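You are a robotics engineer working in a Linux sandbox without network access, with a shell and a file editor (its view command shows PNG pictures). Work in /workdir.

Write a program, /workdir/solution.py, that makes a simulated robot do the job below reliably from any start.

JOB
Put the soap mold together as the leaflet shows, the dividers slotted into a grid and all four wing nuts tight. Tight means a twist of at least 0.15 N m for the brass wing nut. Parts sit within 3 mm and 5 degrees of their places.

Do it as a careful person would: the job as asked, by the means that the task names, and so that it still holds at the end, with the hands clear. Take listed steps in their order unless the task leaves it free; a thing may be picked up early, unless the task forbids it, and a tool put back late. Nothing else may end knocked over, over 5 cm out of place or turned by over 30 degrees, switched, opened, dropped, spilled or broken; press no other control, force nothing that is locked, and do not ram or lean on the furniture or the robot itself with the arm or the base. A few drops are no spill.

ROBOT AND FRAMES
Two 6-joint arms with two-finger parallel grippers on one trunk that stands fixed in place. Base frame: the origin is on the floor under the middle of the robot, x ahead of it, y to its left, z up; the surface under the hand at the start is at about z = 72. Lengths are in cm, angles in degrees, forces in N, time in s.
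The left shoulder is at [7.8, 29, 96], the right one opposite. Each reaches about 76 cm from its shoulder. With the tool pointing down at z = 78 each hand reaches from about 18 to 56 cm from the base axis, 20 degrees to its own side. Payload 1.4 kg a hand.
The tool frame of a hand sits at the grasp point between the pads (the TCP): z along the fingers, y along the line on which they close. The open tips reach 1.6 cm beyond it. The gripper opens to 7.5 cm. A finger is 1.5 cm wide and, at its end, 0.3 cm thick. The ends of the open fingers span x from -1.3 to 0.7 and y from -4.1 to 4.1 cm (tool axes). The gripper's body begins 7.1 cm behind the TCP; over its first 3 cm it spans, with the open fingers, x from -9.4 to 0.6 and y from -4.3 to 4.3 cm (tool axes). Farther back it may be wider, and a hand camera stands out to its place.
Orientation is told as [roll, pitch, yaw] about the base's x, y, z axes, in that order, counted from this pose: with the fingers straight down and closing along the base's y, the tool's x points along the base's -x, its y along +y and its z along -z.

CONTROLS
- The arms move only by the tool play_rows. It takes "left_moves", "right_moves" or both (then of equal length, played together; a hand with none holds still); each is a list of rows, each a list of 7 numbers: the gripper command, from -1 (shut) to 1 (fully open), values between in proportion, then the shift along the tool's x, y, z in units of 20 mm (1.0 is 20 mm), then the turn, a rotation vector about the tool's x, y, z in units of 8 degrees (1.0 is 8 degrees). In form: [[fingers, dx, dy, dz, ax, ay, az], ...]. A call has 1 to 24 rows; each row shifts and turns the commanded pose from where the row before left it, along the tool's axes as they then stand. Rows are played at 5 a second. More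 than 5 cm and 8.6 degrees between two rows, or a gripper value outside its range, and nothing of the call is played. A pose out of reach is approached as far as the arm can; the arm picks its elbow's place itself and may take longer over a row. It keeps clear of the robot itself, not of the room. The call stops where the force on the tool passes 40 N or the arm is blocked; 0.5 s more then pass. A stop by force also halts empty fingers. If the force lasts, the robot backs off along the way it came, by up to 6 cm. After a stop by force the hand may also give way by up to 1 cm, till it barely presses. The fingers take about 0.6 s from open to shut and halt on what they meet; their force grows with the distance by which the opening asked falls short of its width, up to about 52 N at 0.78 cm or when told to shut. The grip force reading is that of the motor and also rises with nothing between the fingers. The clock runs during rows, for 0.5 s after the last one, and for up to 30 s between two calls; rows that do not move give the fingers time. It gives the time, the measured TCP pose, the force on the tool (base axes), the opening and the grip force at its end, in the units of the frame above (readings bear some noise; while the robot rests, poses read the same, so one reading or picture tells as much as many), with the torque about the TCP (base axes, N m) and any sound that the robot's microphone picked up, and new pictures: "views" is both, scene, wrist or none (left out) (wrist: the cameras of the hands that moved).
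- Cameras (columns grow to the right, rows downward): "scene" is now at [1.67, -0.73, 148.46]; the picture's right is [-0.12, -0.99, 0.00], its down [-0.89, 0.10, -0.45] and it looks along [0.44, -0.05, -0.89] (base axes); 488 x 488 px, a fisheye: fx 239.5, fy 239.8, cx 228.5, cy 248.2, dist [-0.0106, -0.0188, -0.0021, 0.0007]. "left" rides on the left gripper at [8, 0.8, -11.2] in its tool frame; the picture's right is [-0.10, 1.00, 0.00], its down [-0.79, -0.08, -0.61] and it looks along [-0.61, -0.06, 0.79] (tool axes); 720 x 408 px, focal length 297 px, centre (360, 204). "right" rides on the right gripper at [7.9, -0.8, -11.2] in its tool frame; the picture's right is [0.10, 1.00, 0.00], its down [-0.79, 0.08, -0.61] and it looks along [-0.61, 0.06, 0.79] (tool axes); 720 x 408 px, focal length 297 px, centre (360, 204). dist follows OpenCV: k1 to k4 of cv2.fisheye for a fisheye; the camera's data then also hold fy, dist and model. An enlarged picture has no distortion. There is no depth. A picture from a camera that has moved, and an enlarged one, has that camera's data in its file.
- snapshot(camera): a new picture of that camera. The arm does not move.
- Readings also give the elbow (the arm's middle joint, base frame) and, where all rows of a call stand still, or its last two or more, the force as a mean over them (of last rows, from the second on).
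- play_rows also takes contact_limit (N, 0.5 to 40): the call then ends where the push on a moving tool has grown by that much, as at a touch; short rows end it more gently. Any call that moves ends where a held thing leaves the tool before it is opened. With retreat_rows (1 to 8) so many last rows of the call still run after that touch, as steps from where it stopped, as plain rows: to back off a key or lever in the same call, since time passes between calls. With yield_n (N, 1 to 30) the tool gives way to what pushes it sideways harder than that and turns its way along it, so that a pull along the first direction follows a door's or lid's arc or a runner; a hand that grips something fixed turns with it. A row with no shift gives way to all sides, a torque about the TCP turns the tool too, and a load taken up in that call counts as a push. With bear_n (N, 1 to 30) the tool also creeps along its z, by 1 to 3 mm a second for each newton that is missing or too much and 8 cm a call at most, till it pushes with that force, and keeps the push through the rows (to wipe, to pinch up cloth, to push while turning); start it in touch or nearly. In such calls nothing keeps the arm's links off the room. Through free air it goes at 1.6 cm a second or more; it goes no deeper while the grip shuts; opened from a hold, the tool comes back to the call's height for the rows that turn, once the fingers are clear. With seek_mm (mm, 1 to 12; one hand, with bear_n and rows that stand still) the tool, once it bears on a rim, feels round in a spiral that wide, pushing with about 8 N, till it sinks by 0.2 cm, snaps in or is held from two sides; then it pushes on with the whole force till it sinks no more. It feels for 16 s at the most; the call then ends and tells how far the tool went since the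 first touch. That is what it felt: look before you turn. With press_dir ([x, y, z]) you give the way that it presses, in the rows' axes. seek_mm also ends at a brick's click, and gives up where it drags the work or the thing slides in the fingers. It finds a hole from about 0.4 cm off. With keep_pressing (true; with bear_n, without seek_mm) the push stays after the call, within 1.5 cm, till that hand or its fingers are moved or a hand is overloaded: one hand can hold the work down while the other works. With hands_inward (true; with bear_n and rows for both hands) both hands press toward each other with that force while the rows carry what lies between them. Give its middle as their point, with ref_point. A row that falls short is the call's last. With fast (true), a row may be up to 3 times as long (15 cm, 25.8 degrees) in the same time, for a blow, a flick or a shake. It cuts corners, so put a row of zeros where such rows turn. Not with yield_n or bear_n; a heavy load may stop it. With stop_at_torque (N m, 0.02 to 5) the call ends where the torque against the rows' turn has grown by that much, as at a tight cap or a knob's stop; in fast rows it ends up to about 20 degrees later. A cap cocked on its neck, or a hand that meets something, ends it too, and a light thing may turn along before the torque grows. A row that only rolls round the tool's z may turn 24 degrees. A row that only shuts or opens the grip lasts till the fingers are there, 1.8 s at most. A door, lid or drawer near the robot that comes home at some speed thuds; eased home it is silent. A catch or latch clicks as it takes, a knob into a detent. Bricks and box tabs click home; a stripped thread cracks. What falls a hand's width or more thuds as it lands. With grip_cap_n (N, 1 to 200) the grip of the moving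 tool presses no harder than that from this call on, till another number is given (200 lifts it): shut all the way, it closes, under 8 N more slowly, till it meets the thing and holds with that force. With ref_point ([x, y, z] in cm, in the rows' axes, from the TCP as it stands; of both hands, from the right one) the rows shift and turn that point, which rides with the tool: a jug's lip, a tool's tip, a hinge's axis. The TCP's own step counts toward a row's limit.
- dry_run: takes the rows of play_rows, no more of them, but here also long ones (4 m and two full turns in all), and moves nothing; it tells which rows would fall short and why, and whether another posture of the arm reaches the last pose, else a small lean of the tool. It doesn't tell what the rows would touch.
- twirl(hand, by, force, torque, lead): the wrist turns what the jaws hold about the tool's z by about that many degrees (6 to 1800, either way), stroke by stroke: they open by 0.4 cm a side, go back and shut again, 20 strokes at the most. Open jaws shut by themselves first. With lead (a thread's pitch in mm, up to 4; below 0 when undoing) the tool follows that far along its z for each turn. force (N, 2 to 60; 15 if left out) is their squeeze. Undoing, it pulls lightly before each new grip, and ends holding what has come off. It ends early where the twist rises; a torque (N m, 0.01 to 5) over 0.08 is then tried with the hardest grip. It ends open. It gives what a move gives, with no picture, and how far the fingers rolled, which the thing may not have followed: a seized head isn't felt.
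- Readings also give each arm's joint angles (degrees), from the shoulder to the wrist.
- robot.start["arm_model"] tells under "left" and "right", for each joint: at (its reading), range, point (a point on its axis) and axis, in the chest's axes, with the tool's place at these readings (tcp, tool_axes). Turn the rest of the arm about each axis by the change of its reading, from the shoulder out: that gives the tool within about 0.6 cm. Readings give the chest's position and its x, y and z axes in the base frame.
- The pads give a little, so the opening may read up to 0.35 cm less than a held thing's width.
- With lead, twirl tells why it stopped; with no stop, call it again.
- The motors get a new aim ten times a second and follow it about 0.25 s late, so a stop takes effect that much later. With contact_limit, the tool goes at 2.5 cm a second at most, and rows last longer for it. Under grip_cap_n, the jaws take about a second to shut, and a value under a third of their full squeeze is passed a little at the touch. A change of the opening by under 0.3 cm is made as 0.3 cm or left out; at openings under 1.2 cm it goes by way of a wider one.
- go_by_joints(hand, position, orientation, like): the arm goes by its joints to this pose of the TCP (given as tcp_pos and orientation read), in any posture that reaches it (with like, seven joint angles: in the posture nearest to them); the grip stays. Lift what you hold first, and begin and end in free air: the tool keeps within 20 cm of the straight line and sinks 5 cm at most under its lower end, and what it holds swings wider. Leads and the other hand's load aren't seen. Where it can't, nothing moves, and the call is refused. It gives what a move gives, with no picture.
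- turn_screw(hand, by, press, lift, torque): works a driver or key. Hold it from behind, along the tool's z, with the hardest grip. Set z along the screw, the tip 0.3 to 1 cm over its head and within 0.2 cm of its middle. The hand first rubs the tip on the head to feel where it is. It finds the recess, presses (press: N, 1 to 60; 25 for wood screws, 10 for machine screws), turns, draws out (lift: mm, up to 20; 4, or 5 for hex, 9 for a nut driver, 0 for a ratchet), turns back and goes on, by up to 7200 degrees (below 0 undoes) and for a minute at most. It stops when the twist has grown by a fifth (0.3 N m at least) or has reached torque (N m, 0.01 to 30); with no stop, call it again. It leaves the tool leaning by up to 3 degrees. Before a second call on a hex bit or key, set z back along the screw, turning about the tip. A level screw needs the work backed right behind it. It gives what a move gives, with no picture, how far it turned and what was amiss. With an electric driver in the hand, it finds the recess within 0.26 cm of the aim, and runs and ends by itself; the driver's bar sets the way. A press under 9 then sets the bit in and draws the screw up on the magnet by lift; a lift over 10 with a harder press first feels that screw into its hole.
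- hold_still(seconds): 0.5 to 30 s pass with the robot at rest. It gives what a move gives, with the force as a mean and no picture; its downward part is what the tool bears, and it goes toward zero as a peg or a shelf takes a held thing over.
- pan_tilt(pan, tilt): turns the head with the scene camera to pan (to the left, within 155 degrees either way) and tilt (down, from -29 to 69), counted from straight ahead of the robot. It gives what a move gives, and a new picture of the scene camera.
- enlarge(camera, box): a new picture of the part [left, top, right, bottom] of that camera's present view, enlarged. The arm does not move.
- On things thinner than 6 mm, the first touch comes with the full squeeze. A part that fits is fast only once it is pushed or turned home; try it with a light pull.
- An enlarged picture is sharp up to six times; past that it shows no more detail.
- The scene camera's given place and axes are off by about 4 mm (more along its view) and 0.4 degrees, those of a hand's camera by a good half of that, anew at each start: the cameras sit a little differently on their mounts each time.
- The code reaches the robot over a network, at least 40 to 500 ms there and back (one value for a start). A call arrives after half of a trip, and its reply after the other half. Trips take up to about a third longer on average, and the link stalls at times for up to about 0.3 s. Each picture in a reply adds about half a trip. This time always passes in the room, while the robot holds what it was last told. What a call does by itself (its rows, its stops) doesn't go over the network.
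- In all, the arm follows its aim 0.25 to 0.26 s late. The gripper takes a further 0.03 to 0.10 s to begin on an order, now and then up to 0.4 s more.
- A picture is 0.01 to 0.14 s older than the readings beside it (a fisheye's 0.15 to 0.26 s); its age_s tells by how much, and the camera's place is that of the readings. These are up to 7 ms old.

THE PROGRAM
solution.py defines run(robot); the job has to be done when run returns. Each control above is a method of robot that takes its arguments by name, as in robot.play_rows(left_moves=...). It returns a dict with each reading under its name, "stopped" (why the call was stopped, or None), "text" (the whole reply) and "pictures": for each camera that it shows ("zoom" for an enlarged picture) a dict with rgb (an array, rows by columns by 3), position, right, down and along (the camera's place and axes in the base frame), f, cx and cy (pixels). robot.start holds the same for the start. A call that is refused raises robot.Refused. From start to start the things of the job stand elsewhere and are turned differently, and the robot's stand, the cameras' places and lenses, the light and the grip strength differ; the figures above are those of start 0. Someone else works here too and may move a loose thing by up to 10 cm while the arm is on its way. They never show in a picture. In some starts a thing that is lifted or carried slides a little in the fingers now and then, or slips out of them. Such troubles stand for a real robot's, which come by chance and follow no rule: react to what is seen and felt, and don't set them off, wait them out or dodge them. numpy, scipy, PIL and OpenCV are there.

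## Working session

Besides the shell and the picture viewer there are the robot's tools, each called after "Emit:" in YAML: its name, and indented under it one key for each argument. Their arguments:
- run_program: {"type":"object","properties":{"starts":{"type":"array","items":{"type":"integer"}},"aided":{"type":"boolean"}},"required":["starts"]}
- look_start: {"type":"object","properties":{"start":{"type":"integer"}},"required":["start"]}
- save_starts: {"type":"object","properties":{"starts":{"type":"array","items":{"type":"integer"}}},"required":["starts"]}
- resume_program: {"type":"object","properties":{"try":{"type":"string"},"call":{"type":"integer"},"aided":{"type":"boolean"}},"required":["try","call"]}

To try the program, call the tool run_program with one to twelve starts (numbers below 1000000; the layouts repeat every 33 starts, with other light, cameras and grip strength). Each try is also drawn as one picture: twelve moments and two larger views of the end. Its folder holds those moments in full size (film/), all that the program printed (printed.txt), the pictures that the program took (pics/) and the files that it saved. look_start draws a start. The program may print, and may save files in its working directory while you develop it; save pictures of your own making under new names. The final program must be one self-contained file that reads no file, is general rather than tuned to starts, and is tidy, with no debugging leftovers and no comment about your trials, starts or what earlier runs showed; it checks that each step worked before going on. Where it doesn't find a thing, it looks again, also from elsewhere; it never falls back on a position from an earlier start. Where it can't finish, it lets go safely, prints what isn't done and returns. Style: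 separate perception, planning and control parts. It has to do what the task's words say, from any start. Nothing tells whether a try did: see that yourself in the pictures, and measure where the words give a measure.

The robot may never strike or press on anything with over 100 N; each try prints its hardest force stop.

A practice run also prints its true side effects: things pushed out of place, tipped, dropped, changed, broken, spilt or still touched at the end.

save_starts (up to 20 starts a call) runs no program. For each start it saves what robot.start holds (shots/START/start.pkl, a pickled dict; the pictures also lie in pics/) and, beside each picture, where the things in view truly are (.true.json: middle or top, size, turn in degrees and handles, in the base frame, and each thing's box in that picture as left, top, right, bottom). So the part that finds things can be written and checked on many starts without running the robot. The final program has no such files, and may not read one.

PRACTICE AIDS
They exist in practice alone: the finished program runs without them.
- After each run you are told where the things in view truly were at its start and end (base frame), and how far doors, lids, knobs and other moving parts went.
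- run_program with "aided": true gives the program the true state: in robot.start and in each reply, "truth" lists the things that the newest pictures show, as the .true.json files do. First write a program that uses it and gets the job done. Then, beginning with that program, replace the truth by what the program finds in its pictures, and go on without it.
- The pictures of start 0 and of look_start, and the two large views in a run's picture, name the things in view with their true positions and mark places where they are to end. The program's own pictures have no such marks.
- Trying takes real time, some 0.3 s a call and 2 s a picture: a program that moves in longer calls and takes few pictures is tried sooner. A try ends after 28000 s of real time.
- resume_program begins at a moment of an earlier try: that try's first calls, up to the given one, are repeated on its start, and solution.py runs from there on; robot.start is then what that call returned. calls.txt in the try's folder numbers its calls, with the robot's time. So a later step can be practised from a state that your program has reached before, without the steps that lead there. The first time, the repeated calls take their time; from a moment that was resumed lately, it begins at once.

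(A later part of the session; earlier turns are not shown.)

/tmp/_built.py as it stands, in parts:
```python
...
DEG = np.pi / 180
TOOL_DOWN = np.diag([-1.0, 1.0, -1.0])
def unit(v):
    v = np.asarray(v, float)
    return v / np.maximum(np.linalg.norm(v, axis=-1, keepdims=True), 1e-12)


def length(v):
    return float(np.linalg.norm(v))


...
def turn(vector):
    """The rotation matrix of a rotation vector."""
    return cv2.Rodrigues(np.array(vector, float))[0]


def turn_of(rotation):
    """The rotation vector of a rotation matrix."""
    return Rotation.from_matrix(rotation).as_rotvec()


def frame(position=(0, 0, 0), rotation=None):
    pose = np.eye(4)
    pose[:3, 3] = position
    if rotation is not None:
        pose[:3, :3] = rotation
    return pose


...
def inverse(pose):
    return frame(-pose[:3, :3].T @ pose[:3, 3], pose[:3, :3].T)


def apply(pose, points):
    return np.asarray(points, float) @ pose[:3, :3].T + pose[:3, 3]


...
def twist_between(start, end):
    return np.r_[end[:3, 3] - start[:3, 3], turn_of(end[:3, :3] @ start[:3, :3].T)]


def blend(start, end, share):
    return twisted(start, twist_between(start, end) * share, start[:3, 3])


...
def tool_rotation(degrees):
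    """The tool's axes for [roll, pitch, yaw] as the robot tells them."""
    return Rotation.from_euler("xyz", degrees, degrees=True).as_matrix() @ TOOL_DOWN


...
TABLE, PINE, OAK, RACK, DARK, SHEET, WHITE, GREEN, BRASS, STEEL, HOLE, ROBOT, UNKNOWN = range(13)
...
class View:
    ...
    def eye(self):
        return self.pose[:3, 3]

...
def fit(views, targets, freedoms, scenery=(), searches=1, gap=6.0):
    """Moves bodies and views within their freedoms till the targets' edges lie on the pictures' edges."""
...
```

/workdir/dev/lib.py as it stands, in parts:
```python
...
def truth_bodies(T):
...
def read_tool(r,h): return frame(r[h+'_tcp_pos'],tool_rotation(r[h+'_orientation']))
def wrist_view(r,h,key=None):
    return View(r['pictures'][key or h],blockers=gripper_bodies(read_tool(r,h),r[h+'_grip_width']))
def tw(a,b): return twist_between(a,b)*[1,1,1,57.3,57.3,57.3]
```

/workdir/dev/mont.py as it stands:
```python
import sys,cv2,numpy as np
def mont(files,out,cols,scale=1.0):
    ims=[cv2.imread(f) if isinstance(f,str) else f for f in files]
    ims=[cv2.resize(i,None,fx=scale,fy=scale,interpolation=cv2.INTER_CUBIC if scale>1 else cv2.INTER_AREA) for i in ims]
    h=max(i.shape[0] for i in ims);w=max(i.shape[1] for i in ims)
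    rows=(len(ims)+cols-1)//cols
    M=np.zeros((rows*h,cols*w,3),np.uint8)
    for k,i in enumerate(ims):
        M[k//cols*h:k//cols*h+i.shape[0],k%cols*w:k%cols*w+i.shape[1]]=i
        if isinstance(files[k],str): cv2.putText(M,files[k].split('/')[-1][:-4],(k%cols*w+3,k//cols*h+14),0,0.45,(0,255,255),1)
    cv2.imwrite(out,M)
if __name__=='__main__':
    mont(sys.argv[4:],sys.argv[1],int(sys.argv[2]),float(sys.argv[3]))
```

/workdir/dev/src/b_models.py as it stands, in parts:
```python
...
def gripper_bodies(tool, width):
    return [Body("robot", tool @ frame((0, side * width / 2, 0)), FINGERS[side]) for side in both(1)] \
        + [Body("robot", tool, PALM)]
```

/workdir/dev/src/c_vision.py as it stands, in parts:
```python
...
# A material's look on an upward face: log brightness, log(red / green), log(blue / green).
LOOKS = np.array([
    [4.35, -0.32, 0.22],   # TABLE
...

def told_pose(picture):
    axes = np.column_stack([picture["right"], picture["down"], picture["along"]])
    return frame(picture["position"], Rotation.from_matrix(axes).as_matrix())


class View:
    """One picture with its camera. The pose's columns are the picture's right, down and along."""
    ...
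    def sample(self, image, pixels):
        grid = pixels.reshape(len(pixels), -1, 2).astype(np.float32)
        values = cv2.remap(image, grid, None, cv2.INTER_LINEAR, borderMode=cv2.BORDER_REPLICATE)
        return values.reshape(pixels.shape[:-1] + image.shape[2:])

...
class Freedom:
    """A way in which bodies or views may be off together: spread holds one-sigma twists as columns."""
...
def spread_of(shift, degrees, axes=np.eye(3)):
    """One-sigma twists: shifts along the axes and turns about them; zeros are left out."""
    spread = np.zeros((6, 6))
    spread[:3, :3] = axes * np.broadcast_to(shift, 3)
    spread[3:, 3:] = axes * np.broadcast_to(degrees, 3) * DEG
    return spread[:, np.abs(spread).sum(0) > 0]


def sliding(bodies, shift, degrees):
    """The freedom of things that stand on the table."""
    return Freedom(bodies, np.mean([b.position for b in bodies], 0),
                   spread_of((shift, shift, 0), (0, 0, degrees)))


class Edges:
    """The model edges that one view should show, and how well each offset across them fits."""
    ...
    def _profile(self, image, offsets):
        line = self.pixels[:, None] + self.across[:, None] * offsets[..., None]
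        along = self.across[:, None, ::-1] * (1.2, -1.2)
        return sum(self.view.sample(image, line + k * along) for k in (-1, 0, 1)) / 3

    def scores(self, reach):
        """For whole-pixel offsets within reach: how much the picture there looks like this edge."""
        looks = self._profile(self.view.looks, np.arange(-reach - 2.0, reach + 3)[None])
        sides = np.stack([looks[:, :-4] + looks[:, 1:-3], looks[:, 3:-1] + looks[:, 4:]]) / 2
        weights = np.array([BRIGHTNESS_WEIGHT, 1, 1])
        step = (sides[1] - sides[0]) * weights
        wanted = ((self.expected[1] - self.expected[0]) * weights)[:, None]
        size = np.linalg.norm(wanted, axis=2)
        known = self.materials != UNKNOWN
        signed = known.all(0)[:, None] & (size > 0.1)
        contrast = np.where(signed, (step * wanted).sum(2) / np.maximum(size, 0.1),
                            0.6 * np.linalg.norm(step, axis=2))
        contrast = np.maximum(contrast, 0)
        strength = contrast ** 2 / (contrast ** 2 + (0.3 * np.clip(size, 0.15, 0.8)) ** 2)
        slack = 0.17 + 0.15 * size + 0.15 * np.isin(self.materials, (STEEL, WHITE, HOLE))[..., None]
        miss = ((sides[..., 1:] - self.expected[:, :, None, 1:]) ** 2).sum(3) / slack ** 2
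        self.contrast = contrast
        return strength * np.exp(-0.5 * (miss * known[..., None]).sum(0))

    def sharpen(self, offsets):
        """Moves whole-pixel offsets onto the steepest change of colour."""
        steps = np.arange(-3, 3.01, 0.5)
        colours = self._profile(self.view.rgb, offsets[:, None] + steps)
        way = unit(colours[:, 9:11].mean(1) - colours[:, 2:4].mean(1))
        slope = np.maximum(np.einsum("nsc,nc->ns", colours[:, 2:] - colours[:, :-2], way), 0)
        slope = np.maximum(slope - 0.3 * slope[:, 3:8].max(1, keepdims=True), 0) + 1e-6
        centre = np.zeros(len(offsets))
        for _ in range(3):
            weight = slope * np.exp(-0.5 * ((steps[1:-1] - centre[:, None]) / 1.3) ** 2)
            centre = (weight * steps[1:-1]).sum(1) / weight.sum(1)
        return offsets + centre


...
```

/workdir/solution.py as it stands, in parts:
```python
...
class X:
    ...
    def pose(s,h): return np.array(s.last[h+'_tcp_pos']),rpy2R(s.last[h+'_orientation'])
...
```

View /tmp/m.png

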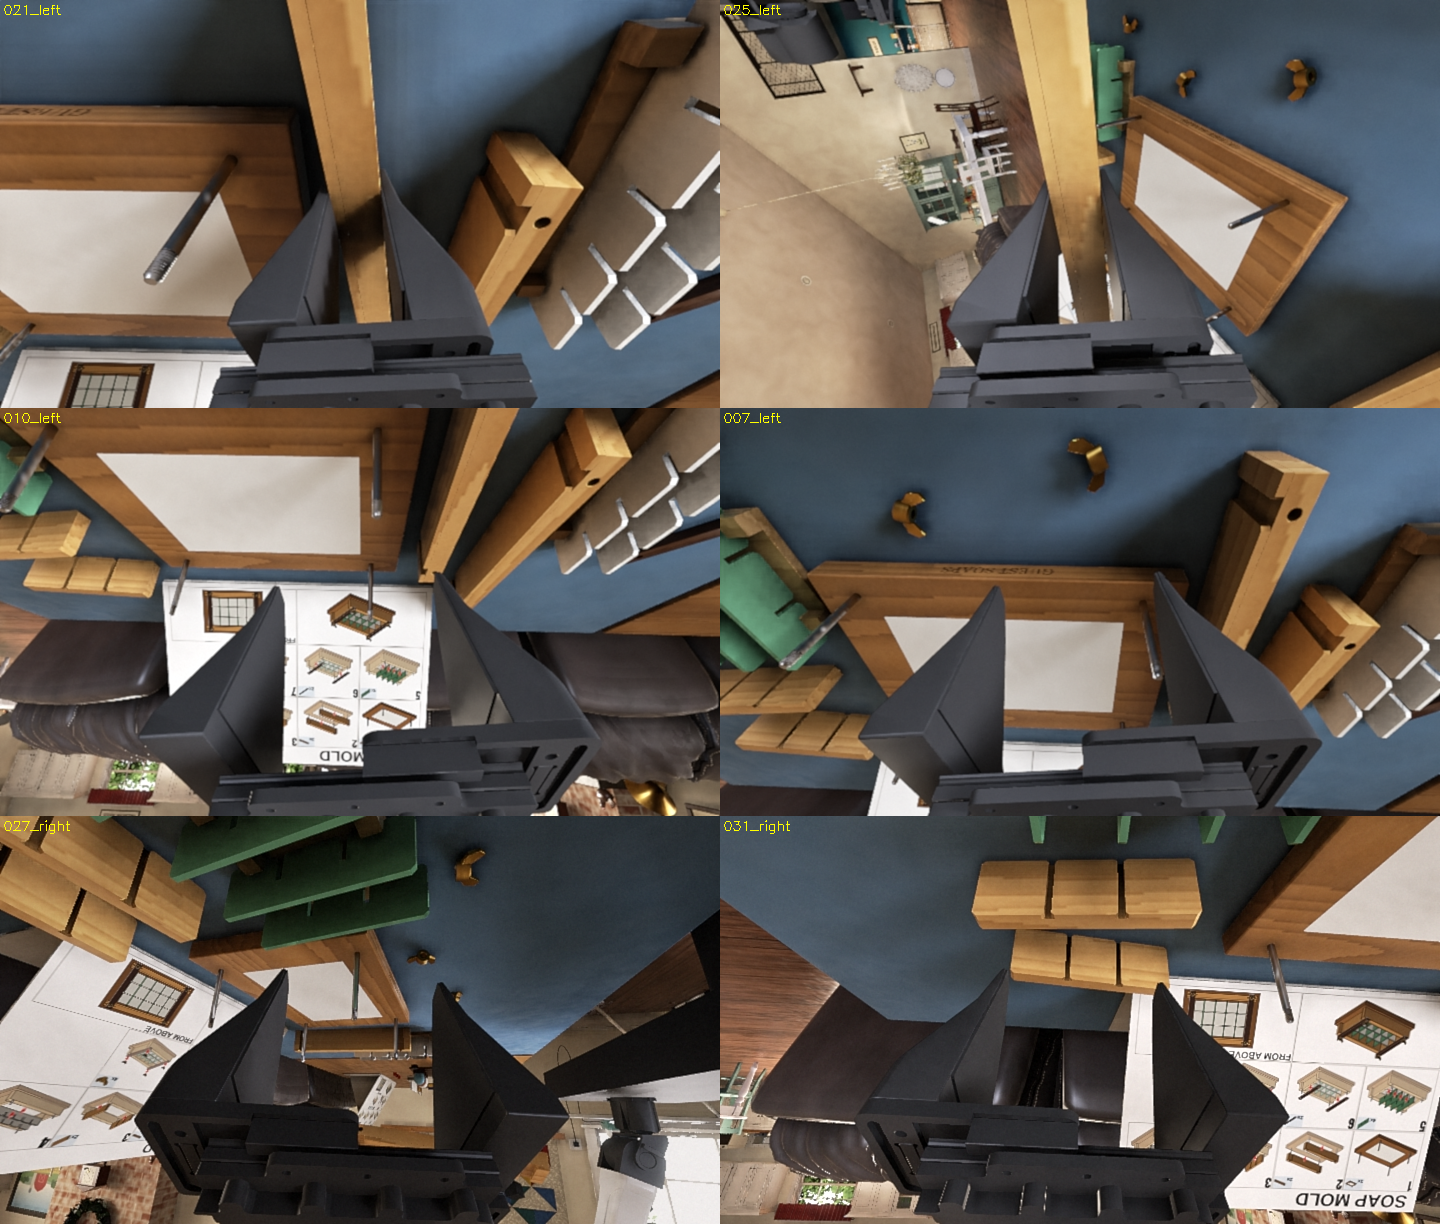

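```bash
cd /workdir; cat > dev/src/d_arm.py <<'E'
# ======================================================================================
# The arm's kinematics
# ======================================================================================

HANDS = {"left": 1, "right": -1}
SHOULDER = np.array([6.0, 30.0, 96.0])
SHOULDER_LINK, UPPER_ARM, FOREARM = X * 2.0, Z * 26.4, np.array([24.5, 0, 6.0])
WRIST_LINK, HAND_LINK = Z * -7.4, np.array([-4.4, 0, -16.63])
JOINT_AXES = (Z, Y, Y, Y, X, Z)
JOINT_LOW = np.array([-140, -88, -88, -178, -88, -118]) * DEG
JOINT_HIGH = np.array([140, 118, 85, -2, 88, 118]) * DEG


def joints_from_reading(degrees, side):
    """Joint angles as used here: the same senses for both arms, all zero with the tool down."""
    a = np.array(degrees, float)
    return np.array([-side * a[0], a[1], a[3] - 90, a[4] - 90, side * (a[5] - 90), side * a[6]]) * DEG


def joints_as_reading(joints, side):
    q = joints / DEG
    return [-side * q[0], q[1], 0.0, q[2] + 90, q[3] + 90, side * q[4] + 90, side * q[5]]


class Chain:
    """An arm at some joint angles: each joint's place and axis, and the tool's pose."""

    def __init__(self, joints, side):
        place, rotation = SHOULDER * (1, side, 1), np.eye(3)
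        self.places, self.axes = np.zeros((6, 3)), np.zeros((6, 3))
        links = (SHOULDER_LINK, UPPER_ARM, FOREARM, WRIST_LINK, 0 * Z, HAND_LINK)
        for i, (angle, axis, link) in enumerate(zip(joints, JOINT_AXES, links)):
            self.places[i], self.axes[i] = place, rotation @ axis
            rotation = rotation @ turn(axis * angle)
            place = place + rotation @ link
        self.tool = frame(place, rotation @ TOOL_DOWN)

    def rates(self, point=None):
        """The twist at a point (the TCP if none is given) for each joint's turn, as columns."""
        point = self.tool[:3, 3] if point is None else point
        return np.hstack([np.cross(self.axes, point - self.places), self.axes]).T


def solve_joints(tools, side):
    """The elbow-up joint angles for one tool pose or many; NaN where the arm is too short."""
    rotation = tools[..., :3, :3] @ TOOL_DOWN
    wrist = tools[..., :3, 3] - rotation @ HAND_LINK - SHOULDER * (1, side, 1)
    heading = np.arctan2(wrist[..., 1], wrist[..., 0])
    c, s = np.cos(heading)[..., None], np.sin(heading)[..., None]
    ahead = c * rotation[..., 0, :] + s * rotation[..., 1, :]
    aside = c * rotation[..., 1, :] - s * rotation[..., 0, :]
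    pitch = np.arctan2(ahead[..., 2], rotation[..., 2, 2])
    out = np.hypot(wrist[..., 0], wrist[..., 1]) - WRIST_LINK[2] * np.sin(pitch) - SHOULDER_LINK[0]
    up = wrist[..., 2] - WRIST_LINK[2] * np.cos(pitch)
    upper, fore, span = UPPER_ARM[2], length(FOREARM), np.hypot(out, up)
    with np.errstate(invalid="ignore"):
        shoulder = np.arctan2(out, up) - np.arccos((upper ** 2 + span ** 2 - fore ** 2) / (2 * upper * span))
        elbow = np.arccos((span ** 2 - upper ** 2 - fore ** 2) / (2 * upper * fore)) \
            - np.arctan2(FOREARM[0], FOREARM[2])
    return np.stack([heading, shoulder, elbow, pitch - shoulder - elbow,
                     -np.arcsin(np.clip(aside[..., 2], -1, 1)), np.arctan2(aside[..., 0], aside[..., 1])], -1)


def joint_margin(joints):
    """How far the joints are from their nearest limit; negative if out of reach."""
    margins = np.minimum(joints - JOINT_LOW, JOINT_HIGH - joints)
    margins[..., 2] = np.minimum(margins[..., 2], joints[..., 2] + 62 * DEG)
    return np.nan_to_num(margins, nan=-1.0).min(-1)


def read_joints(reply, hand):
    """The joint angles that agree best with all of a reply's rounded readings."""
    side = HANDS[hand]
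    coarse = joints_from_reading(reply[hand + "_joint angles"], side)
    chain = Chain(coarse, side)
    tool = frame(reply[hand + "_tcp_pos"], tool_rotation(reply[hand + "_orientation"]))
    weights = np.r_[[1 / 0.012] * 3, [1 / (0.1 * DEG)] * 3]
    rates = np.vstack([chain.rates() * weights[:, None], np.eye(6) / (0.1 * DEG),
                       chain.rates(chain.places[2])[:3] * (np.arange(6) < 2) / 0.012])
    misses = np.r_[twist_between(chain.tool, tool) * weights, np.zeros(6),
                   (reply[hand + "_elbow"] - chain.places[2]) / 0.012]
    return coarse + np.linalg.lstsq(rates, misses, rcond=None)[0]


E
cat > dev/t6.py <<'E'
from lib import *
for i in range(0,20,2):
    s=pickle.load(open(f'shots/{i}/start.pkl','rb'))
    for h,side in HANDS.items():
        q0=joints_from_reading(s['arm_model'][h]['at'],side); q=read_joints(s,h)
        c=Chain(q,side)
        print(i,h,s['chest position'],(q-q0)/DEG,tw(c.tool,read_tool(s,h)),c.places[2]-s[h+'_elbow'],np.abs(solve_joints(c.tool,side)-q).max()<1e-9)
E
python3 dev/t6.py
cat > dev/rig.py <<'E'

# ---- experiment rig ----
import pickle, time
np.set_printoptions(precision=2,suppress=True,linewidth=200)
class Rig:
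    def __init__(s,robot):
        s.r=robot; s.last=robot.start; s.log=[('start',{},robot.start,{})]; s.g={'left':1.,'right':1.}; s.n=0
        s.cmd={h:s.q(h) for h in HANDS}
    def q(s,h): return read_joints(s.last,h)
    def tool(s,h): return Chain(s.q(h),HANDS[h]).tool
    def call(s,name,**kw):
        r=getattr(s.r,name)(**kw); s.n+=1
        if 'left_tcp_pos' in r: s.last=r
        s.log.append((name,kw,r,{h:v.copy() for h,v in s.cmd.items()})); return r
    def rows(s,h,Q):
        out=[];a=Chain(s.cmd[h],HANDS[h]).tool
        for q in Q:
            b=Chain(q,HANDS[h]).tool; d=inverse(a)@b; a=b
            out.append([float(v) for v in (s.g[h],*d[:3,3]/2,*turn_of(d[:3,:3])/DEG/8)])
        s.cmd[h]=np.array(Q[-1]); return out
    def play(s,paths,**kw):
        return s.call('play_rows',**{h+'_moves':s.rows(h,Q) for h,Q in paths.items()},**kw)
    def line(s,h,T,step=2.5,ang=7.5):
        a=Chain(s.cmd[h],HANDS[h]).tool; t=twist_between(a,T)
        n=max(1,int(np.ceil(max(length(t[:3])/step,length(t[3:])/DEG/ang))))
        Q=[solve_joints(blend(a,T,(i+1)/n),HANDS[h]) for i in range(n)]
        assert joint_margin(np.array(Q)).min()>-.1,(h,T,np.array(Q)/DEG)
        return Q
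    def move(s,h,p,o=None,step=2.5,**kw):
        T=p if o is None else frame(p,tool_rotation(o))
        Q=s.line(h,T,step)
        for i in range(0,len(Q),24):
            r=s.play({h:Q[i:i+24]},**kw)
            if r['stopped']: s.cmd[h]=s.q(h);break
        return r
    def joints(s,h,p,o):
        s.cmd[h]=solve_joints(frame(p,tool_rotation(o)),HANDS[h])
        return s.call('go_by_joints',hand=h,position=[float(v) for v in p],orientation=[float(v) for v in o])
    def grip(s,h,g,**kw):
        s.g[h]=g; return s.play({h:[s.cmd[h]]*2},**kw)
    def show(s,h,tag=''):
        r=s.last
        print(s.n,tag,'t',r['time'],'p',r[h+'_tcp_pos'],'o',r[h+'_orientation'],'F',r[h+'_ft_force'],'T',r[h+'_ft_torque'],'w',r[h+'_grip_width'],r[h+'_gripper_force'],'lag',(s.cmd[h]-s.q(h))/DEG,r['stopped'] or '')
    def truth(s,name): return [t for t in s.last.get('truth',[]) if name in t['name']]
    def save(s): pickle.dump(s.log,open('log.pkl','wb'))
def run(robot):
    x=Rig(robot)
    try: go(x)
    finally: x.save()
E
cat > dev/e6.py <<'E'
def go(x):
    x.play({h:x.line(h,frame([36,s*14,90],tool_rotation([0,0,-s*30])),100,100)*1 for h,s in {}.items()} or {h:[x.cmd[h]] for h in HANDS})
    for h,s in HANDS.items(): x.move(h,[33,s*18,90],[0,0,-s*20])
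    d=np.array([.12,.12,.12,.4,.4,.4])*DEG
    for sg in [1]*16+[-1]*24+[1]*24:
        x.play({h:[x.cmd[h]+sg*d] for h in HANDS})
    for k in (10,-10,20,-20,30,-30):
        x.play({h:[x.cmd[h]+k*d*(i+1)/4 for i in range(4)] for h in HANDS})
        x.play({h:[x.cmd[h]] for h in HANDS})
E
cat > dev/mk.sh <<'E'
#!/bin/sh
cd /workdir; cat dev/src/*.py dev/rig.py dev/$1.py > solution.py
E
chmod +x dev/mk.sh; dev/mk.sh e6
```

```text
0 left [0.0, -0.0, 96.0] [ 0.04  0.03  0.01  0.04 -0.07  0.01] [-0.01 -0.01  0.    0.05 -0.06 -0.01] [-0.01 -0.03  0.05] True
0 right [0.0, -0.0, 96.0] [-0.   -0.01  0.01 -0.01  0.04 -0.03] [-0.    0.    0.   -0.09 -0.05  0.01] [-0.03  0.   -0.07] True
2 left [-0.01, -0.01, 96.01] [-0.01  0.04 -0.01  0.03  0.03 -0.02] [-0.    0.    0.   -0.01 -0.07 -0.01] [-0.01  0.01 -0.04] True
2 right [-0.01, -0.01, 96.01] [ 0.04 -0.03  0.05 -0.06 -0.06 -0.02] [ 0.01 -0.   -0.    0.    0.07 -0.03] [ 0.01 -0.02 -0.04] True
4 left [-0.02, 0.01, 96.01] [ 0.01 -0.09  0.08 -0.11  0.01 -0.  ] [ 0.01 -0.01 -0.    0.11  0.13 -0.04] [-0.   -0.01 -0.05] True
4 right [-0.02, 0.01, 96.01] [ 0.01 -0.1   0.11 -0.11 -0.03 -0.03] [ 0.01  0.   -0.01 -0.07  0.1  -0.02] [0.01 0.01 0.03] True
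6 left [0.01, -0.02, 96.01] [-0.02 -0.07  0.07 -0.07  0.05  0.  ] [ 0.    0.   -0.   -0.03  0.05  0.02] [0.   0.02 0.02] True
6 right [0.01, -0.02, 96.01] [ 0.01 -0.05  0.01 -0.01  0.01  0.04] [ 0.    0.   -0.   -0.02  0.05 -0.01] [ 0.    0.   -0.02] True
8 left [-0.02, -0.02, 95.97] [-0.01  0.07 -0.06  0.06 -0.01 -0.01] [-0.    0.    0.   -0.01 -0.01  0.02] [0.01 0.01 0.04] True
8 right [-0.02, -0.02, 95.97] [-0.02  0.03 -0.08  0.08  0.05 -0.02] [ 0.    0.    0.   -0.03  0.02  0.03] [0.02 0.03 0.02] True
10 left [-0.0, -0.01, 95.99] [ 0.02 -0.03  0.07 -0.07 -0.03 -0.  ] [ 0.   -0.   -0.01  0.05  0.04 -0.01] [ 0.01 -0.01  0.02] True
10 right [-0.0, -0.01, 95.99] [-0.06  0.05 -0.09  0.06  0.13 -0.02] [ 0.01  0.01  0.01 -0.1   0.12  0.07] [ 0.02  0.04 -0.  ] True
12 left [-0.0, -0.01, 96.0] [-0.01 -0.1   0.1  -0.06  0.02 -0.  ] [ 0.    0.   -0.01 -0.03  0.05 -0.01] [0.01 0.   0.01] True
12 right [-0.0, -0.01, 96.0] [ 0.02  0.07 -0.13  0.12  0.01 -0.03] [-0.01  0.    0.01  0.03 -0.09  0.01] [-0.02  0.01 -0.  ] True
14 left [0.01, -0.01, 96.01] [ 0.05  0.02 -0.03  0.06 -0.03 -0.04] [-0.01 -0.    0.    0.04 -0.1  -0.01] [ 0.   -0.02  0.05] True
14 right [0.01, -0.01, 96.01] [ 0.01 -0.03 -0.01 -0.03  0.02 -0.  ] [ 0.   -0.    0.    0.02  0.07  0.02] [ 0.  0. -0.] True
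16 left [-0.01, -0.0, 95.99] [-0.   -0.07  0.06 -0.04  0.04 -0.02] [ 0.    0.   -0.   -0.06  0.05  0.01] [0.02 0.01 0.01] True
16 right [-0.01, -0.0, 95.99] [ 0.08  0.05 -0.01 -0.01 -0.07 -0.05] [-0.   -0.    0.    0.03 -0.07 -0.03] [-0.02 -0.04 -0.01] True
18 left [0.0, -0.01, 96.01] [-0.01 -0.09  0.05 -0.06  0.01 -0.02] [ 0.01 -0.   -0.    0.02  0.08  0.01] [0.02 0.01 0.03] True
18 right [0.0, -0.01, 96.01] [-0.03 -0.1   0.1  -0.08  0.09 -0.02] [ 0.01  0.   -0.   -0.01  0.12  0.04] [ 0.01  0.02 -0.04] True
```

Emit:
run_program:
  starts: [0,1,2]

```text
start 0: the program ran to its end; ended at 79 s after 79 calls; force stops 0; side effects: none; picture: runs/010_start0/film.png
truly, at the start (base frame, cm): long mold wall middle [49.6, 15.8, 74.5], turned 1.0 degrees; short mold wall middle [59.3, -30.0, 74.5], turned -83.0 degrees; dark clamp bar middle [38.5, -48.8, 72.6], turned -29.0 degrees; long mold wall middle [59.3, 23.2, 74.5], turned -4.0 degrees; short mold wall middle [68.0, -28.6, 74.5], turned -96.0 degrees; dark clamp bar middle [56.3, 46.7, 72.6], turned 139.0 degrees; long white divider middle [49.4, 33.7, 75.0], turned 2.0 degrees; long white divider middle [49.5, 29.5, 75.0], turned 2.0 degrees; short green divider middle [45.6, -20.9, 75.0], turned 5.0 degrees; short green divider middle [46.0, -25.1, 75.0], turned 5.0 degrees; short green divider middle [46.4, -29.3, 75.0], turned 5.0 degrees; short green divider middle [46.8, -33.5, 75.0], turned 5.0 degrees; brass wing nut middle [40.3, -7.5, 72.7], turned 163.0 degrees; brass wing nut middle [35.6, -20.3, 72.7], turned -95.0 degrees; brass wing nut middle [36.9, 5.0, 72.7], turned 28.0 degrees; brass wing nut middle [39.4, -38.6, 72.7], turned 1.0 degrees
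truly, at the end (base frame, cm): long mold wall middle [49.6, 15.8, 74.5], turned 1.0 degrees; short mold wall middle [59.3, -30.0, 74.5], turned -83.0 degrees; dark clamp bar middle [38.5, -48.8, 72.6], turned -29.0 degrees; long mold wall middle [59.3, 23.2, 74.5], turned -4.0 degrees; short mold wall middle [68.0, -28.6, 74.5], turned -96.0 degrees; dark clamp bar middle [56.3, 46.7, 72.6], turned 139.0 degrees; long white divider middle [49.4, 33.7, 75.0], turned 2.0 degrees; long white divider middle [49.5, 29.5, 75.0], turned 2.0 degrees; short green divider middle [45.6, -20.9, 75.0], turned 5.0 degrees; short green divider middle [46.0, -25.1, 75.0], turned 5.0 degrees; short green divider middle [46.4, -29.3, 75.0], turned 5.0 degrees; short green divider middle [46.8, -33.5, 75.0], turned 5.0 degrees; brass wing nut middle [40.3, -7.5, 72.7], turned 163.0 degrees; brass wing nut middle [35.6, -20.3, 72.7], turned -95.0 degrees; brass wing nut middle [36.9, 5.0, 72.7], turned 28.0 degrees; brass wing nut middle [39.4, -38.6, 72.7], turned 1.0 degrees

start 1: the program ran to its end; ended at 80 s after 79 calls; force stops 0; side effects: none; picture: runs/010_start1/film.png
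truly, at the start (base frame, cm): long mold wall middle [53.5, 7.7, 74.5], turned -5.0 degrees; short mold wall middle [76.3, -38.8, 74.5], turned -8.0 degrees; dark clamp bar middle [36.0, -35.4, 72.6], turned 92.0 degrees; long mold wall middle [60.6, 14.7, 74.5], turned -1.0 degrees; short mold wall middle [44.5, -53.0, 74.5], turned 7.0 degrees; dark clamp bar middle [46.7, 36.2, 72.6], turned -172.0 degrees; long white divider middle [55.6, 28.8, 75.0], turned 1.0 degrees; long white divider middle [55.7, 24.6, 75.0], turned 1.0 degrees; short green divider middle [49.4, -32.6, 75.0], turned 8.0 degrees; short green divider middle [50.0, -36.8, 75.0], turned 8.0 degrees; short green divider middle [50.5, -40.9, 75.0], turned 8.0 degrees; short green divider middle [51.1, -45.1, 75.0], turned 8.0 degrees; brass wing nut middle [32.4, -17.0, 72.7], turned -30.0 degrees; brass wing nut middle [39.6, -6.0, 72.7], turned 84.0 degrees; brass wing nut middle [31.1, -27.2, 72.7], turned 130.0 degrees; brass wing nut middle [35.4, 6.6, 72.7], turned -177.0 degrees
truly, at the end (base frame, cm): long mold wall middle [53.5, 7.7, 74.5], turned -5.0 degrees; short mold wall middle [76.3, -38.8, 74.5], turned -8.0 degrees; dark clamp bar middle [36.0, -35.4, 72.6], turned 92.0 degrees; long mold wall middle [60.6, 14.7, 74.5], turned -1.0 degrees; dark clamp bar middle [46.7, 36.2, 72.6], turned -172.0 degrees; long white divider middle [55.6, 28.8, 75.0], turned 1.0 degrees; long white divider middle [55.7, 24.6, 75.0], turned 1.0 degrees; short green divider middle [49.4, -32.6, 75.0], turned 8.0 degrees; short green divider middle [50.0, -36.8, 75.0], turned 8.0 degrees; short green divider middle [50.5, -40.9, 75.0], turned 8.0 degrees; short green divider middle [51.1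, -45.1, 75.0], turned 8.0 degrees; brass wing nut middle [32.4, -17.0, 72.7], turned -30.0 degrees; brass wing nut middle [39.6, -6.0, 72.7], turned 84.0 degrees; brass wing nut middle [31.1, -27.2, 72.7], turned 130.0 degrees; brass wing nut middle [35.4, 6.6, 72.7], turned -177.0 degrees; narrow divider holder middle [55.6, 26.7, 73.0], turned -89.0 degrees

start 2: the program ran to its end; ended at 87 s after 79 calls; force stops 0; side effects: none; picture: runs/010_start2/film.png
truly, at the start (base frame, cm): long mold wall middle [55.7, 19.3, 74.5], turned -2.0 degrees; short mold wall middle [73.7, -5.5, 74.5], turned 84.0 degrees; dark clamp bar middle [54.8, -47.6, 72.6], turned 151.0 degrees; long mold wall middle [58.0, 23.6, 74.5], turned 0.0 degrees; short mold wall middle [68.4, -31.7, 74.5], turned 120.0 degrees; dark clamp bar middle [60.2, 47.8, 72.6], turned -178.0 degrees; long white divider middle [55.5, 37.1, 75.0], turned -11.0 degrees; long white divider middle [54.6, 32.9, 75.0], turned -11.0 degrees; short green divider middle [52.3, -25.1, 75.0], turned 5.0 degrees; short green divider middle [52.7, -29.2, 75.0], turned 5.0 degrees; short green divider middle [53.1, -33.4, 75.0], turned 5.0 degrees; short green divider middle [53.5, -37.6, 75.0], turned 5.0 degrees; brass wing nut middle [45.6, -5.5, 72.7], turned 34.0 degrees; brass wing nut middle [42.6, 3.4, 72.7], turned 51.0 degrees; brass wing nut middle [41.4, -21.7, 72.7], turned 36.0 degrees; brass wing nut middle [35.9, -0.4, 72.7], turned 128.0 degrees
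truly, at the end (base frame, cm): long mold wall middle [55.7, 19.3, 74.5], turned -2.0 degrees; short mold wall middle [73.7, -5.5, 74.5], turned 84.0 degrees; dark clamp bar middle [54.8, -47.6, 72.6], turned 151.0 degrees; long mold wall middle [58.0, 23.6, 74.5], turned 0.0 degrees; short mold wall middle [68.4, -31.7, 74.5], turned 120.0 degrees; dark clamp bar middle [60.2, 47.8, 72.6], turned -178.0 degrees; long white divider middle [55.5, 37.1, 75.0], turned -11.0 degrees; long white divider middle [54.6, 32.9, 75.0], turned -11.0 degrees; short green divider middle [52.3, -25.1, 75.0], turned 5.0 degrees; short green divider middle [52.7, -29.2, 75.0], turned 5.0 degrees; short green divider middle [53.1, -33.4, 75.0], turned 5.0 degrees; short green divider middle [53.5, -37.6, 75.0], turned 5.0 degrees; brass wing nut middle [45.6, -5.5, 72.7], turned 34.0 degrees; brass wing nut middle [42.6, 3.4, 72.7], turned 51.0 degrees; brass wing nut middle [41.4, -21.7, 72.7], turned 36.0 degrees; brass wing nut middle [35.9, -0.4, 72.7], turned 128.0 degrees
```

```bash
cd /workdir; python3 -c "import matplotlib; print(matplotlib.__version__)"; cat > dev/plot.py <<'E'
import numpy as np,cv2
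COL=[(0,0,220),(0,150,0),(220,0,0),(0,150,200),(200,0,200),(150,150,0),(0,0,0),(120,120,120)]
def plot(series,title='',w=330,h=230,dots=False):
    im=np.full((h,w,3),255,np.uint8)
    X=np.concatenate([np.ravel(s[0]) for s in series]);Y=np.concatenate([np.ravel(s[1]) for s in series])
    x0,x1,y0,y1=np.nanmin(X),np.nanmax(X)+1e-9,np.nanmin(Y),np.nanmax(Y)+1e-9
    f=lambda x,y:(int(35+(x-x0)/(x1-x0)*(w-42)),int(h-16-(y-y0)/(y1-y0)*(h-34)))
    if y0<0<y1: cv2.line(im,f(x0,0),f(x1,0),(210,210,210))
    if x0<0<x1: cv2.line(im,f(0,y0),f(0,y1),(210,210,210))
    for k,s in enumerate(series):
        P=[f(a,b) for a,b in zip(s[0],s[1])]
        for a,b in zip(P,P[1:]):
            if not dots: cv2.line(im,a,b,COL[k%8],1,cv2.LINE_AA)
        for a in P: cv2.circle(im,a,2 if dots else 1,COL[k%8],-1)
    T=lambda t,p:cv2.putText(im,t,p,0,.38,(0,0,0),1,cv2.LINE_AA)
    T(title,(60,11));T('%.2f'%y1,(0,22));T('%.2f'%y0,(0,h-16));T('%.2f'%x0,(35,h-3));T('%.2f'%x1,(w-45,h-3))
    return im
E
cat > dev/t7.py <<'E'
from lib import *
from plot import plot
ims=[]
S={}
for i in range(3):
    L=pickle.load(open(f'runs/010_start{i}/log.pkl','rb'))[3:]
    for h,side in HANDS.items():
        Q=np.array([read_joints(r,h) for n,kw,r,c in L])/DEG; C=np.array([c[h] for n,kw,r,c in L])/DEG
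        tau=np.array([Chain(q*DEG,side).rates().T@np.r_[np.array(r[h+'_ft_force'])/100,r[h+'_ft_torque']] for q,(n,kw,r,c) in zip(Q,L)])
        S[i,h]=(Q,C,tau)
        print(i,h,'K Nm/rad',[round(np.polyfit((C-Q)[:65,j]*DEG,tau[:65,j],1)[0],1) for j in range(6)], 'tau0',[round(np.polyfit((C-Q)[:65,j]*DEG,tau[:65,j],1)[1],2) for j in range(6)])
        print((C-Q)[65:].T)
for j in range(6): ims.append(plot([(np.arange(65),(C-Q)[:65,j]) for Q,C,t in list(S.values())[:4]],f'lag j{j}',w=450))
for j in range(6): ims.append(plot([((C-Q)[:65,j],t[:65,j]) for Q,C,t in list(S.values())[:4]],f'tau vs lag j{j}',w=450,dots=True))
mont(ims,'/tmp/m.png',3)
E
python3 dev/t7.py | head -28
```

```text
0 left K Nm/rad [np.float64(-32.2), np.float64(-25.8), np.float64(-33.2), np.float64(7.7), np.float64(-14.9), np.float64(-1.8)] tau0 [np.float64(0.01), np.float64(0.02), np.float64(0.05), np.float64(0.02), np.float64(-0.02), np.float64(0.0)]
[[ 0.09  0.09 -0.01 -0.02  0.38  0.36 -0.39 -0.37  0.33  0.12 -0.06 -0.08]
 [ 0.56  0.56 -0.54 -0.55  0.5   0.5  -0.31 -0.31  0.32  0.36 -0.58 -0.58]
 [ 0.72  0.72 -0.04 -0.05  0.22  0.23 -0.29 -0.29  0.42  0.44 -0.33 -0.32]
 [ 0.17  0.17 -0.48 -0.48  0.4   0.31 -0.01 -0.01  0.52  0.54 -0.13 -0.11]
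 [ 0.39  0.39 -0.53 -0.49  0.23  0.21 -0.25 -0.28  0.09  0.27 -0.32 -0.25]
 [ 0.64  0.64 -0.34 -0.34  0.24  0.26 -0.17 -0.19  0.44  0.48 -0.38 -0.36]]
0 right K Nm/rad [np.float64(-29.3), np.float64(-20.8), np.float64(-16.2), np.float64(18.8), np.float64(-17.4), np.float64(-1.5)] tau0 [np.float64(0.04), np.float64(0.02), np.float64(0.05), np.float64(-0.01), np.float64(0.01), np.float64(-0.01)]
[[ 0.26  0.28 -0.38 -0.36  0.23  0.23 -0.36 -0.36  0.3   0.31 -0.11 -0.08]
 [ 0.69  0.69 -0.57 -0.57  0.3   0.3  -0.42 -0.41  0.67  0.67 -0.85 -0.85]
 [-0.05 -0.06 -0.44 -0.43  0.45  0.45 -0.37 -0.34  0.21  0.21 -0.12 -0.11]
 [ 0.55  0.54 -0.36 -0.37  0.33  0.33 -0.31 -0.23  0.25  0.26 -0.54 -0.5 ]
 [ 0.33  0.33 -0.21 -0.24  0.44  0.44 -0.11 -0.11  0.64  0.63 -0.11 -0.13]
 [ 0.15  0.14 -0.35 -0.36  0.39  0.39 -0.34 -0.34  0.27  0.3  -0.27 -0.34]]
1 left K Nm/rad [np.float64(-30.5), np.float64(-30.9), np.float64(-21.6), np.float64(0.6), np.float64(-17.6), np.float64(-2.9)] tau0 [np.float64(-0.0), np.float64(0.11), np.float64(0.17), np.float64(0.1), np.float64(-0.01), np.float64(0.0)]
[[ 0.46  0.46 -0.38 -0.34  0.15  0.14  0.03  0.06  0.26  0.27 -0.07 -0.05]
 [ 0.24  0.23 -0.52 -0.52  0.5   0.49 -0.42 -0.42  0.63  0.63 -0.36 -0.35]
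 [ 0.32  0.3  -0.65 -0.62  0.32  0.3  -0.39 -0.38  0.13  0.13 -0.28 -0.28]
 [ 0.4   0.41 -0.15 -0.17  0.36  0.38 -0.31 -0.3   0.61  0.6  -0.38 -0.36]
 [ 0.32  0.34 -0.19 -0.17  0.23  0.22 -0.5  -0.57  0.31  0.33 -0.26 -0.3 ]
 [ 0.27  0.28 -0.13 -0.16  0.33  0.34 -0.36 -0.38  0.7   0.69 -0.34 -0.36]]
1 right K Nm/rad [np.float64(-20.5), np.float64(-26.5), np.float64(-40.0), np.float64(-5.1), np.float64(-12.3), np.float64(-3.7)] tau0 [np.float64(-0.01), np.float64(0.0), np.float64(0.07), np.float64(0.04), np.float64(0.0), np.float64(-0.0)]
[[ 0.35  0.34 -0.38 -0.1   0.15  0.14 -0.27 -0.28  0.33  0.33 -0.22 -0.24]
 [ 0.47  0.47 -0.94 -0.85  0.84  0.84 -0.6  -0.59  0.48  0.49 -0.14 -0.14]
 [ 0.47  0.44  0.22  0.17 -0.19 -0.25 -0.57 -0.57  0.22  0.17 -0.68 -0.66]
 [ 0.16  0.18 -0.66 -0.48  0.51  0.51 -0.19 -0.19  0.39  0.43 -0.42 -0.4 ]
 [ 0.27  0.26 -0.19 -0.3   0.24  0.24 -0.3  -0.31  0.15  0.14 -0.25 -0.27]
 [ 0.13  0.13 -0.21 -0.23  0.51  0.53 -0.46 -0.45  0.33  0.34 -0.29 -0.27]]Traceback (most recent call last):
  File "<string>", line 1, in <module>
    import matplotlib; print(matplotlib.__version__)
    ^^^^^^^^^^^^^^^^^
ModuleNotFoundError: No module named 'matplotlib'
```

View /tmp/m.png

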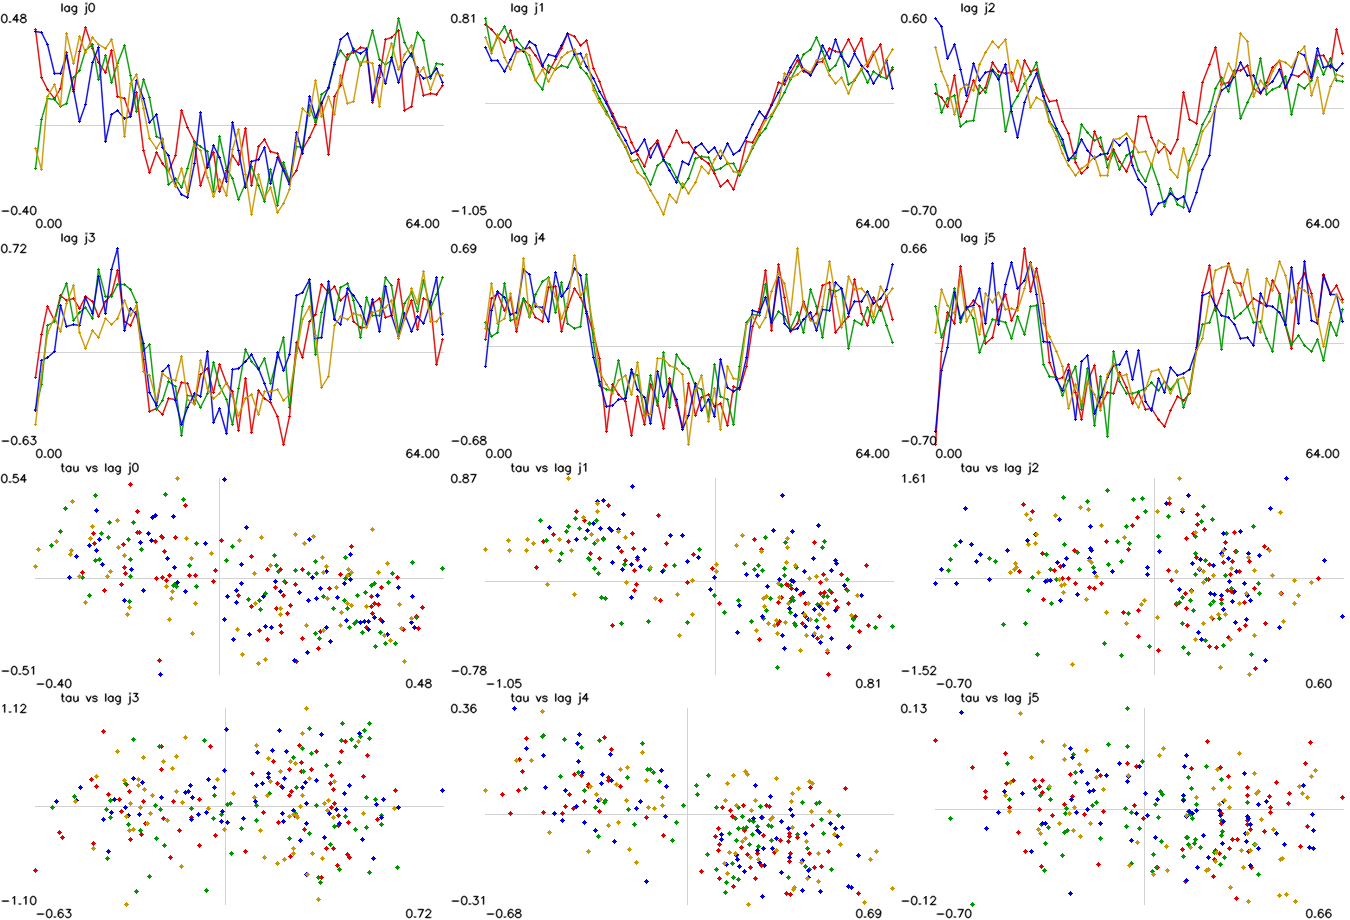

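```bash
cd /workdir; cat > dev/t8.py <<'E'
from lib import *
from plot import plot
ims=[]
for i in range(6):
    L=pickle.load(open(f'runs/008_start{i}/log.pkl','rb'))
    B=truth_bodies(L[-1][2]['truth'])
    T=[b for b in B if b.kind not in('nut','white rack','green rack')]
    V=[View(r['pictures']['zoom']) for n,kw,r in L if n=='enlarge']
    m=fit(V,T,[Freedom(V,V[0].eye,spread_of(.4,.4))],B)
    m=fit(V,T,[Freedom(V,V[0].eye,spread_of(.1,.1))]+[sliding([b],.05,.4) for b in T],B,searches=0)
    s=pickle.load(open(f'shots/{i}/start.pkl','rb'))
    W=[]
    for h in('left','right'):
        v=wrist_view(s,h);tool=read_tool(s,h)
        m=fit([v],T,[Freedom([v],tool[:3,3],spread_of(.7,(2,2,4)))],B,searches=3);W.append(v)
    for tag,VV in(('scene',V),('left',W[:1]),('right',W[1:])):
        P=[];o=np.arange(-7,7.1,.5)
        for v in VV:
            e=Edges(v,T,B,3)
            p=v.sample(v.rgb,e.pixels[:,None]+e.across[:,None]*o[:,None])
            for k in(0,1):
                sel=(e.materials[k]==TABLE)&np.isin(e.materials[1-k],(PINE,))
                P.append(p[sel][:,::1-2*k])
        P=np.concatenate(P)
        if len(P)<10: P=np.zeros((1,len(o),3))
        M=np.median(P,0)
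        ims.append(plot([(o,M[:,c]) for c in range(3)],f'{i} {tag} n={len(P)}',w=240,h=200))
mont(ims,'/tmp/m.png',6)
E
python3 dev/t8.py
```

```text
(no output)
```

View /tmp/m.png

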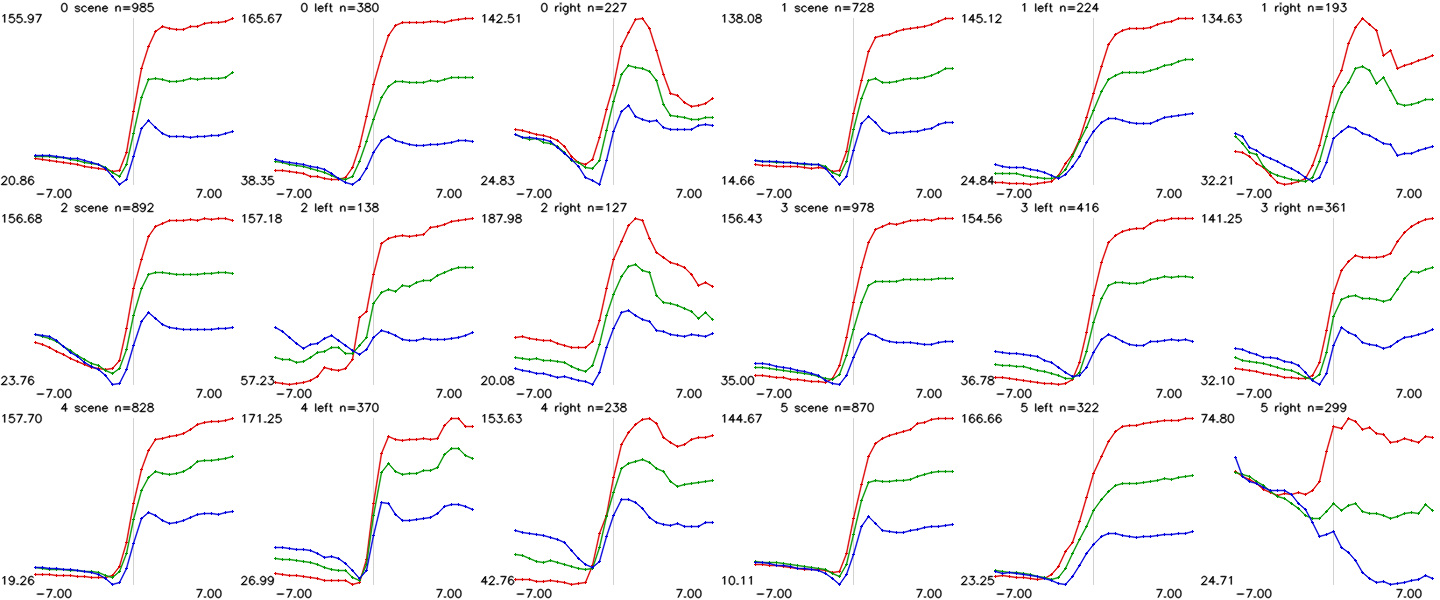

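```bash
cd /workdir; python3 - <<'E'
import re
p='dev/src/c_vision.py'; s=open(p).read()
a=s.index('LOOKS = np.array(['); b=s.index('def told_pose')
s=s[:a]+'''# The last number is the share of its colour that it keeps in deep shade.
LOOKS = np.array([
    [3.95, -0.28, 0.20, 0.0],   # TABLE
    [4.85, 0.30, -0.48, 0.6],   # PINE
    [4.35, 0.40, -0.50, 0.5],   # OAK
    [3.95, 0.28, -0.38, 0.2],   # RACK
    [3.70, 0.25, -0.12, 0.2],   # DARK
    [5.05, 0.05, -0.05, 0.0],   # SHEET
    [5.15, 0.08, -0.10, 0.0],   # WHITE
    [4.55, -0.36, -0.24, 0.4],  # GREEN
    [4.20, 0.38, -0.58, 0.3],   # BRASS
    [4.20, 0.10, -0.08, 0.0],   # STEEL
    [3.30, 0.30, -0.30, 0.0],   # HOLE
    [4.00, 0.00, 0.05, 0.0],    # ROBOT
    [4.30, 0.00, 0.00, 0.0],    # UNKNOWN
])
SIDE_SHADE = 0.35            # how much darker an upright face is
BRIGHTNESS_WEIGHT = 0.5


def colour_miss(looks, expected):
    """How far measured colours are from all that a material can show in light and shade."""
    colour, seen = expected[..., 1:3], looks[..., 1:]
    share = (seen * colour).sum(-1) / ((colour ** 2).sum(-1) + 1e-6)
    return np.linalg.norm(seen - colour * np.clip(share, expected[..., 3], 1.6)[..., None], axis=-1)


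'''+s[b:]
a=s.index('    def scores(self, reach):'); b=s.index('    def sharpen')
s=s[:a]+'''    def scores(self, reach):
        """For whole-pixel offsets within reach: how much the picture there looks like this edge."""
        looks = self._profile(self.view.looks, np.arange(-reach - 2.0, reach + 3)[None])
        sides = np.stack([looks[:, :-4], looks[:, 4:]])
        weights = np.array([BRIGHTNESS_WEIGHT, 1, 1])
        step = (looks[:, 3:-1] + looks[:, 4:] - looks[:, :-4] - looks[:, 1:-3]) * weights / 2
        wanted = ((self.expected[1] - self.expected[0])[:, :3] * weights)[:, None]
        size = np.linalg.norm(wanted, axis=2)
        known = self.materials != UNKNOWN
        signed = known.all(0)[:, None] & (self.materials[0] != self.materials[1])[:, None]
        self.contrast = np.maximum(np.where(signed, (step * wanted).sum(2) / np.maximum(size, 0.1),
                                            0.7 * np.linalg.norm(step, axis=2)), 0)
        strength = self.contrast ** 2 / (self.contrast ** 2 + (0.2 * np.clip(size, 0.25, 0.8)) ** 2)
        slack = 0.15 + 0.1 * size + 0.15 * np.isin(self.materials, (STEEL, WHITE, HOLE))[..., None]
        miss = (colour_miss(sides, self.expected[:, :, None]) / slack) ** 2
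        return strength * np.exp(-0.5 * (miss * known[..., None]).sum(0))

'''+s[b:]
open(p,'w').write(s)
E
cat > dev/e7.py <<'E'
CAM={'left':(np.array([8,.8,-11.2]),np.array([-.606,-.06,.793])),'right':(np.array([7.9,-.8,-11.2]),np.array([-.606,.06,.793]))}
def park(x,h):
    s=HANDS[h]; x.joints(h,[14,56*s,97],[0,0,60*s])
def overview(x):
    x.call('pan_tilt',pan=0,tilt=58)
    for b in([68,175,218,325],[158,175,308,325],[250,175,400,325]): x.call('enlarge',camera='scene',box=b)
def go(x):
    rng=np.random.default_rng(5)
    for h in HANDS: park(x,h)
    overview(x)
    for h,s in HANDS.items():
        x.joints(h,[30,25*s,96],[0,0,0])
        n=0
        while n<22:
            p=np.array([rng.uniform(22,58),s*rng.uniform(-12,45),rng.uniform(86,95)])
            tilt=rng.choice([0,0,0,rng.uniform(10,45)]);az=rng.uniform(-np.pi,np.pi)
            R=turn(np.array([np.cos(az),np.sin(az),0])*tilt*DEG)@tool_rotation([0,0,rng.uniform(-170,170)])
            T=frame(p,R);q=solve_joints(T,s)
            if joint_margin(q)<6*DEG: continue
            c=apply(T,CAM[h][0]);a=R@unit(CAM[h][1]+np.array([.3,0,.1]))
            if a[2]>-.6: continue
            hit=c+a*(74-c[2])/a[2]
            if not(44<hit[0]<66 and abs(hit[1])<34): continue
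            if min(apply(b.pose,b.shape.corners)[:,2].min() for b in gripper_bodies(T,7.5))<84: continue
            if np.abs(q-x.cmd[h]).max()>100*DEG: continue
            k=int(np.ceil(np.abs(q-x.cmd[h]).max()/DEG/4.5))+1
            Q=[x.cmd[h]+(q-x.cmd[h])*(i+1)/k for i in range(k)]
            if min(Chain(v,s).tool[2,3] for v in Q)<85.5: continue
            try: x.play({h:Q},views='wrist')
            except x.r.Refused as e: print(e); x.cmd[h]=x.log[-1][3][h].copy(); continue
            n+=1
            if x.last['stopped']: print(x.last['stopped']); x.cmd[h]=x.q(h)
        x.joints(h,[30,25*s,96],[0,0,0]);park(x,h)
E
dev/mk.sh e7
```

```text
(no output)
```

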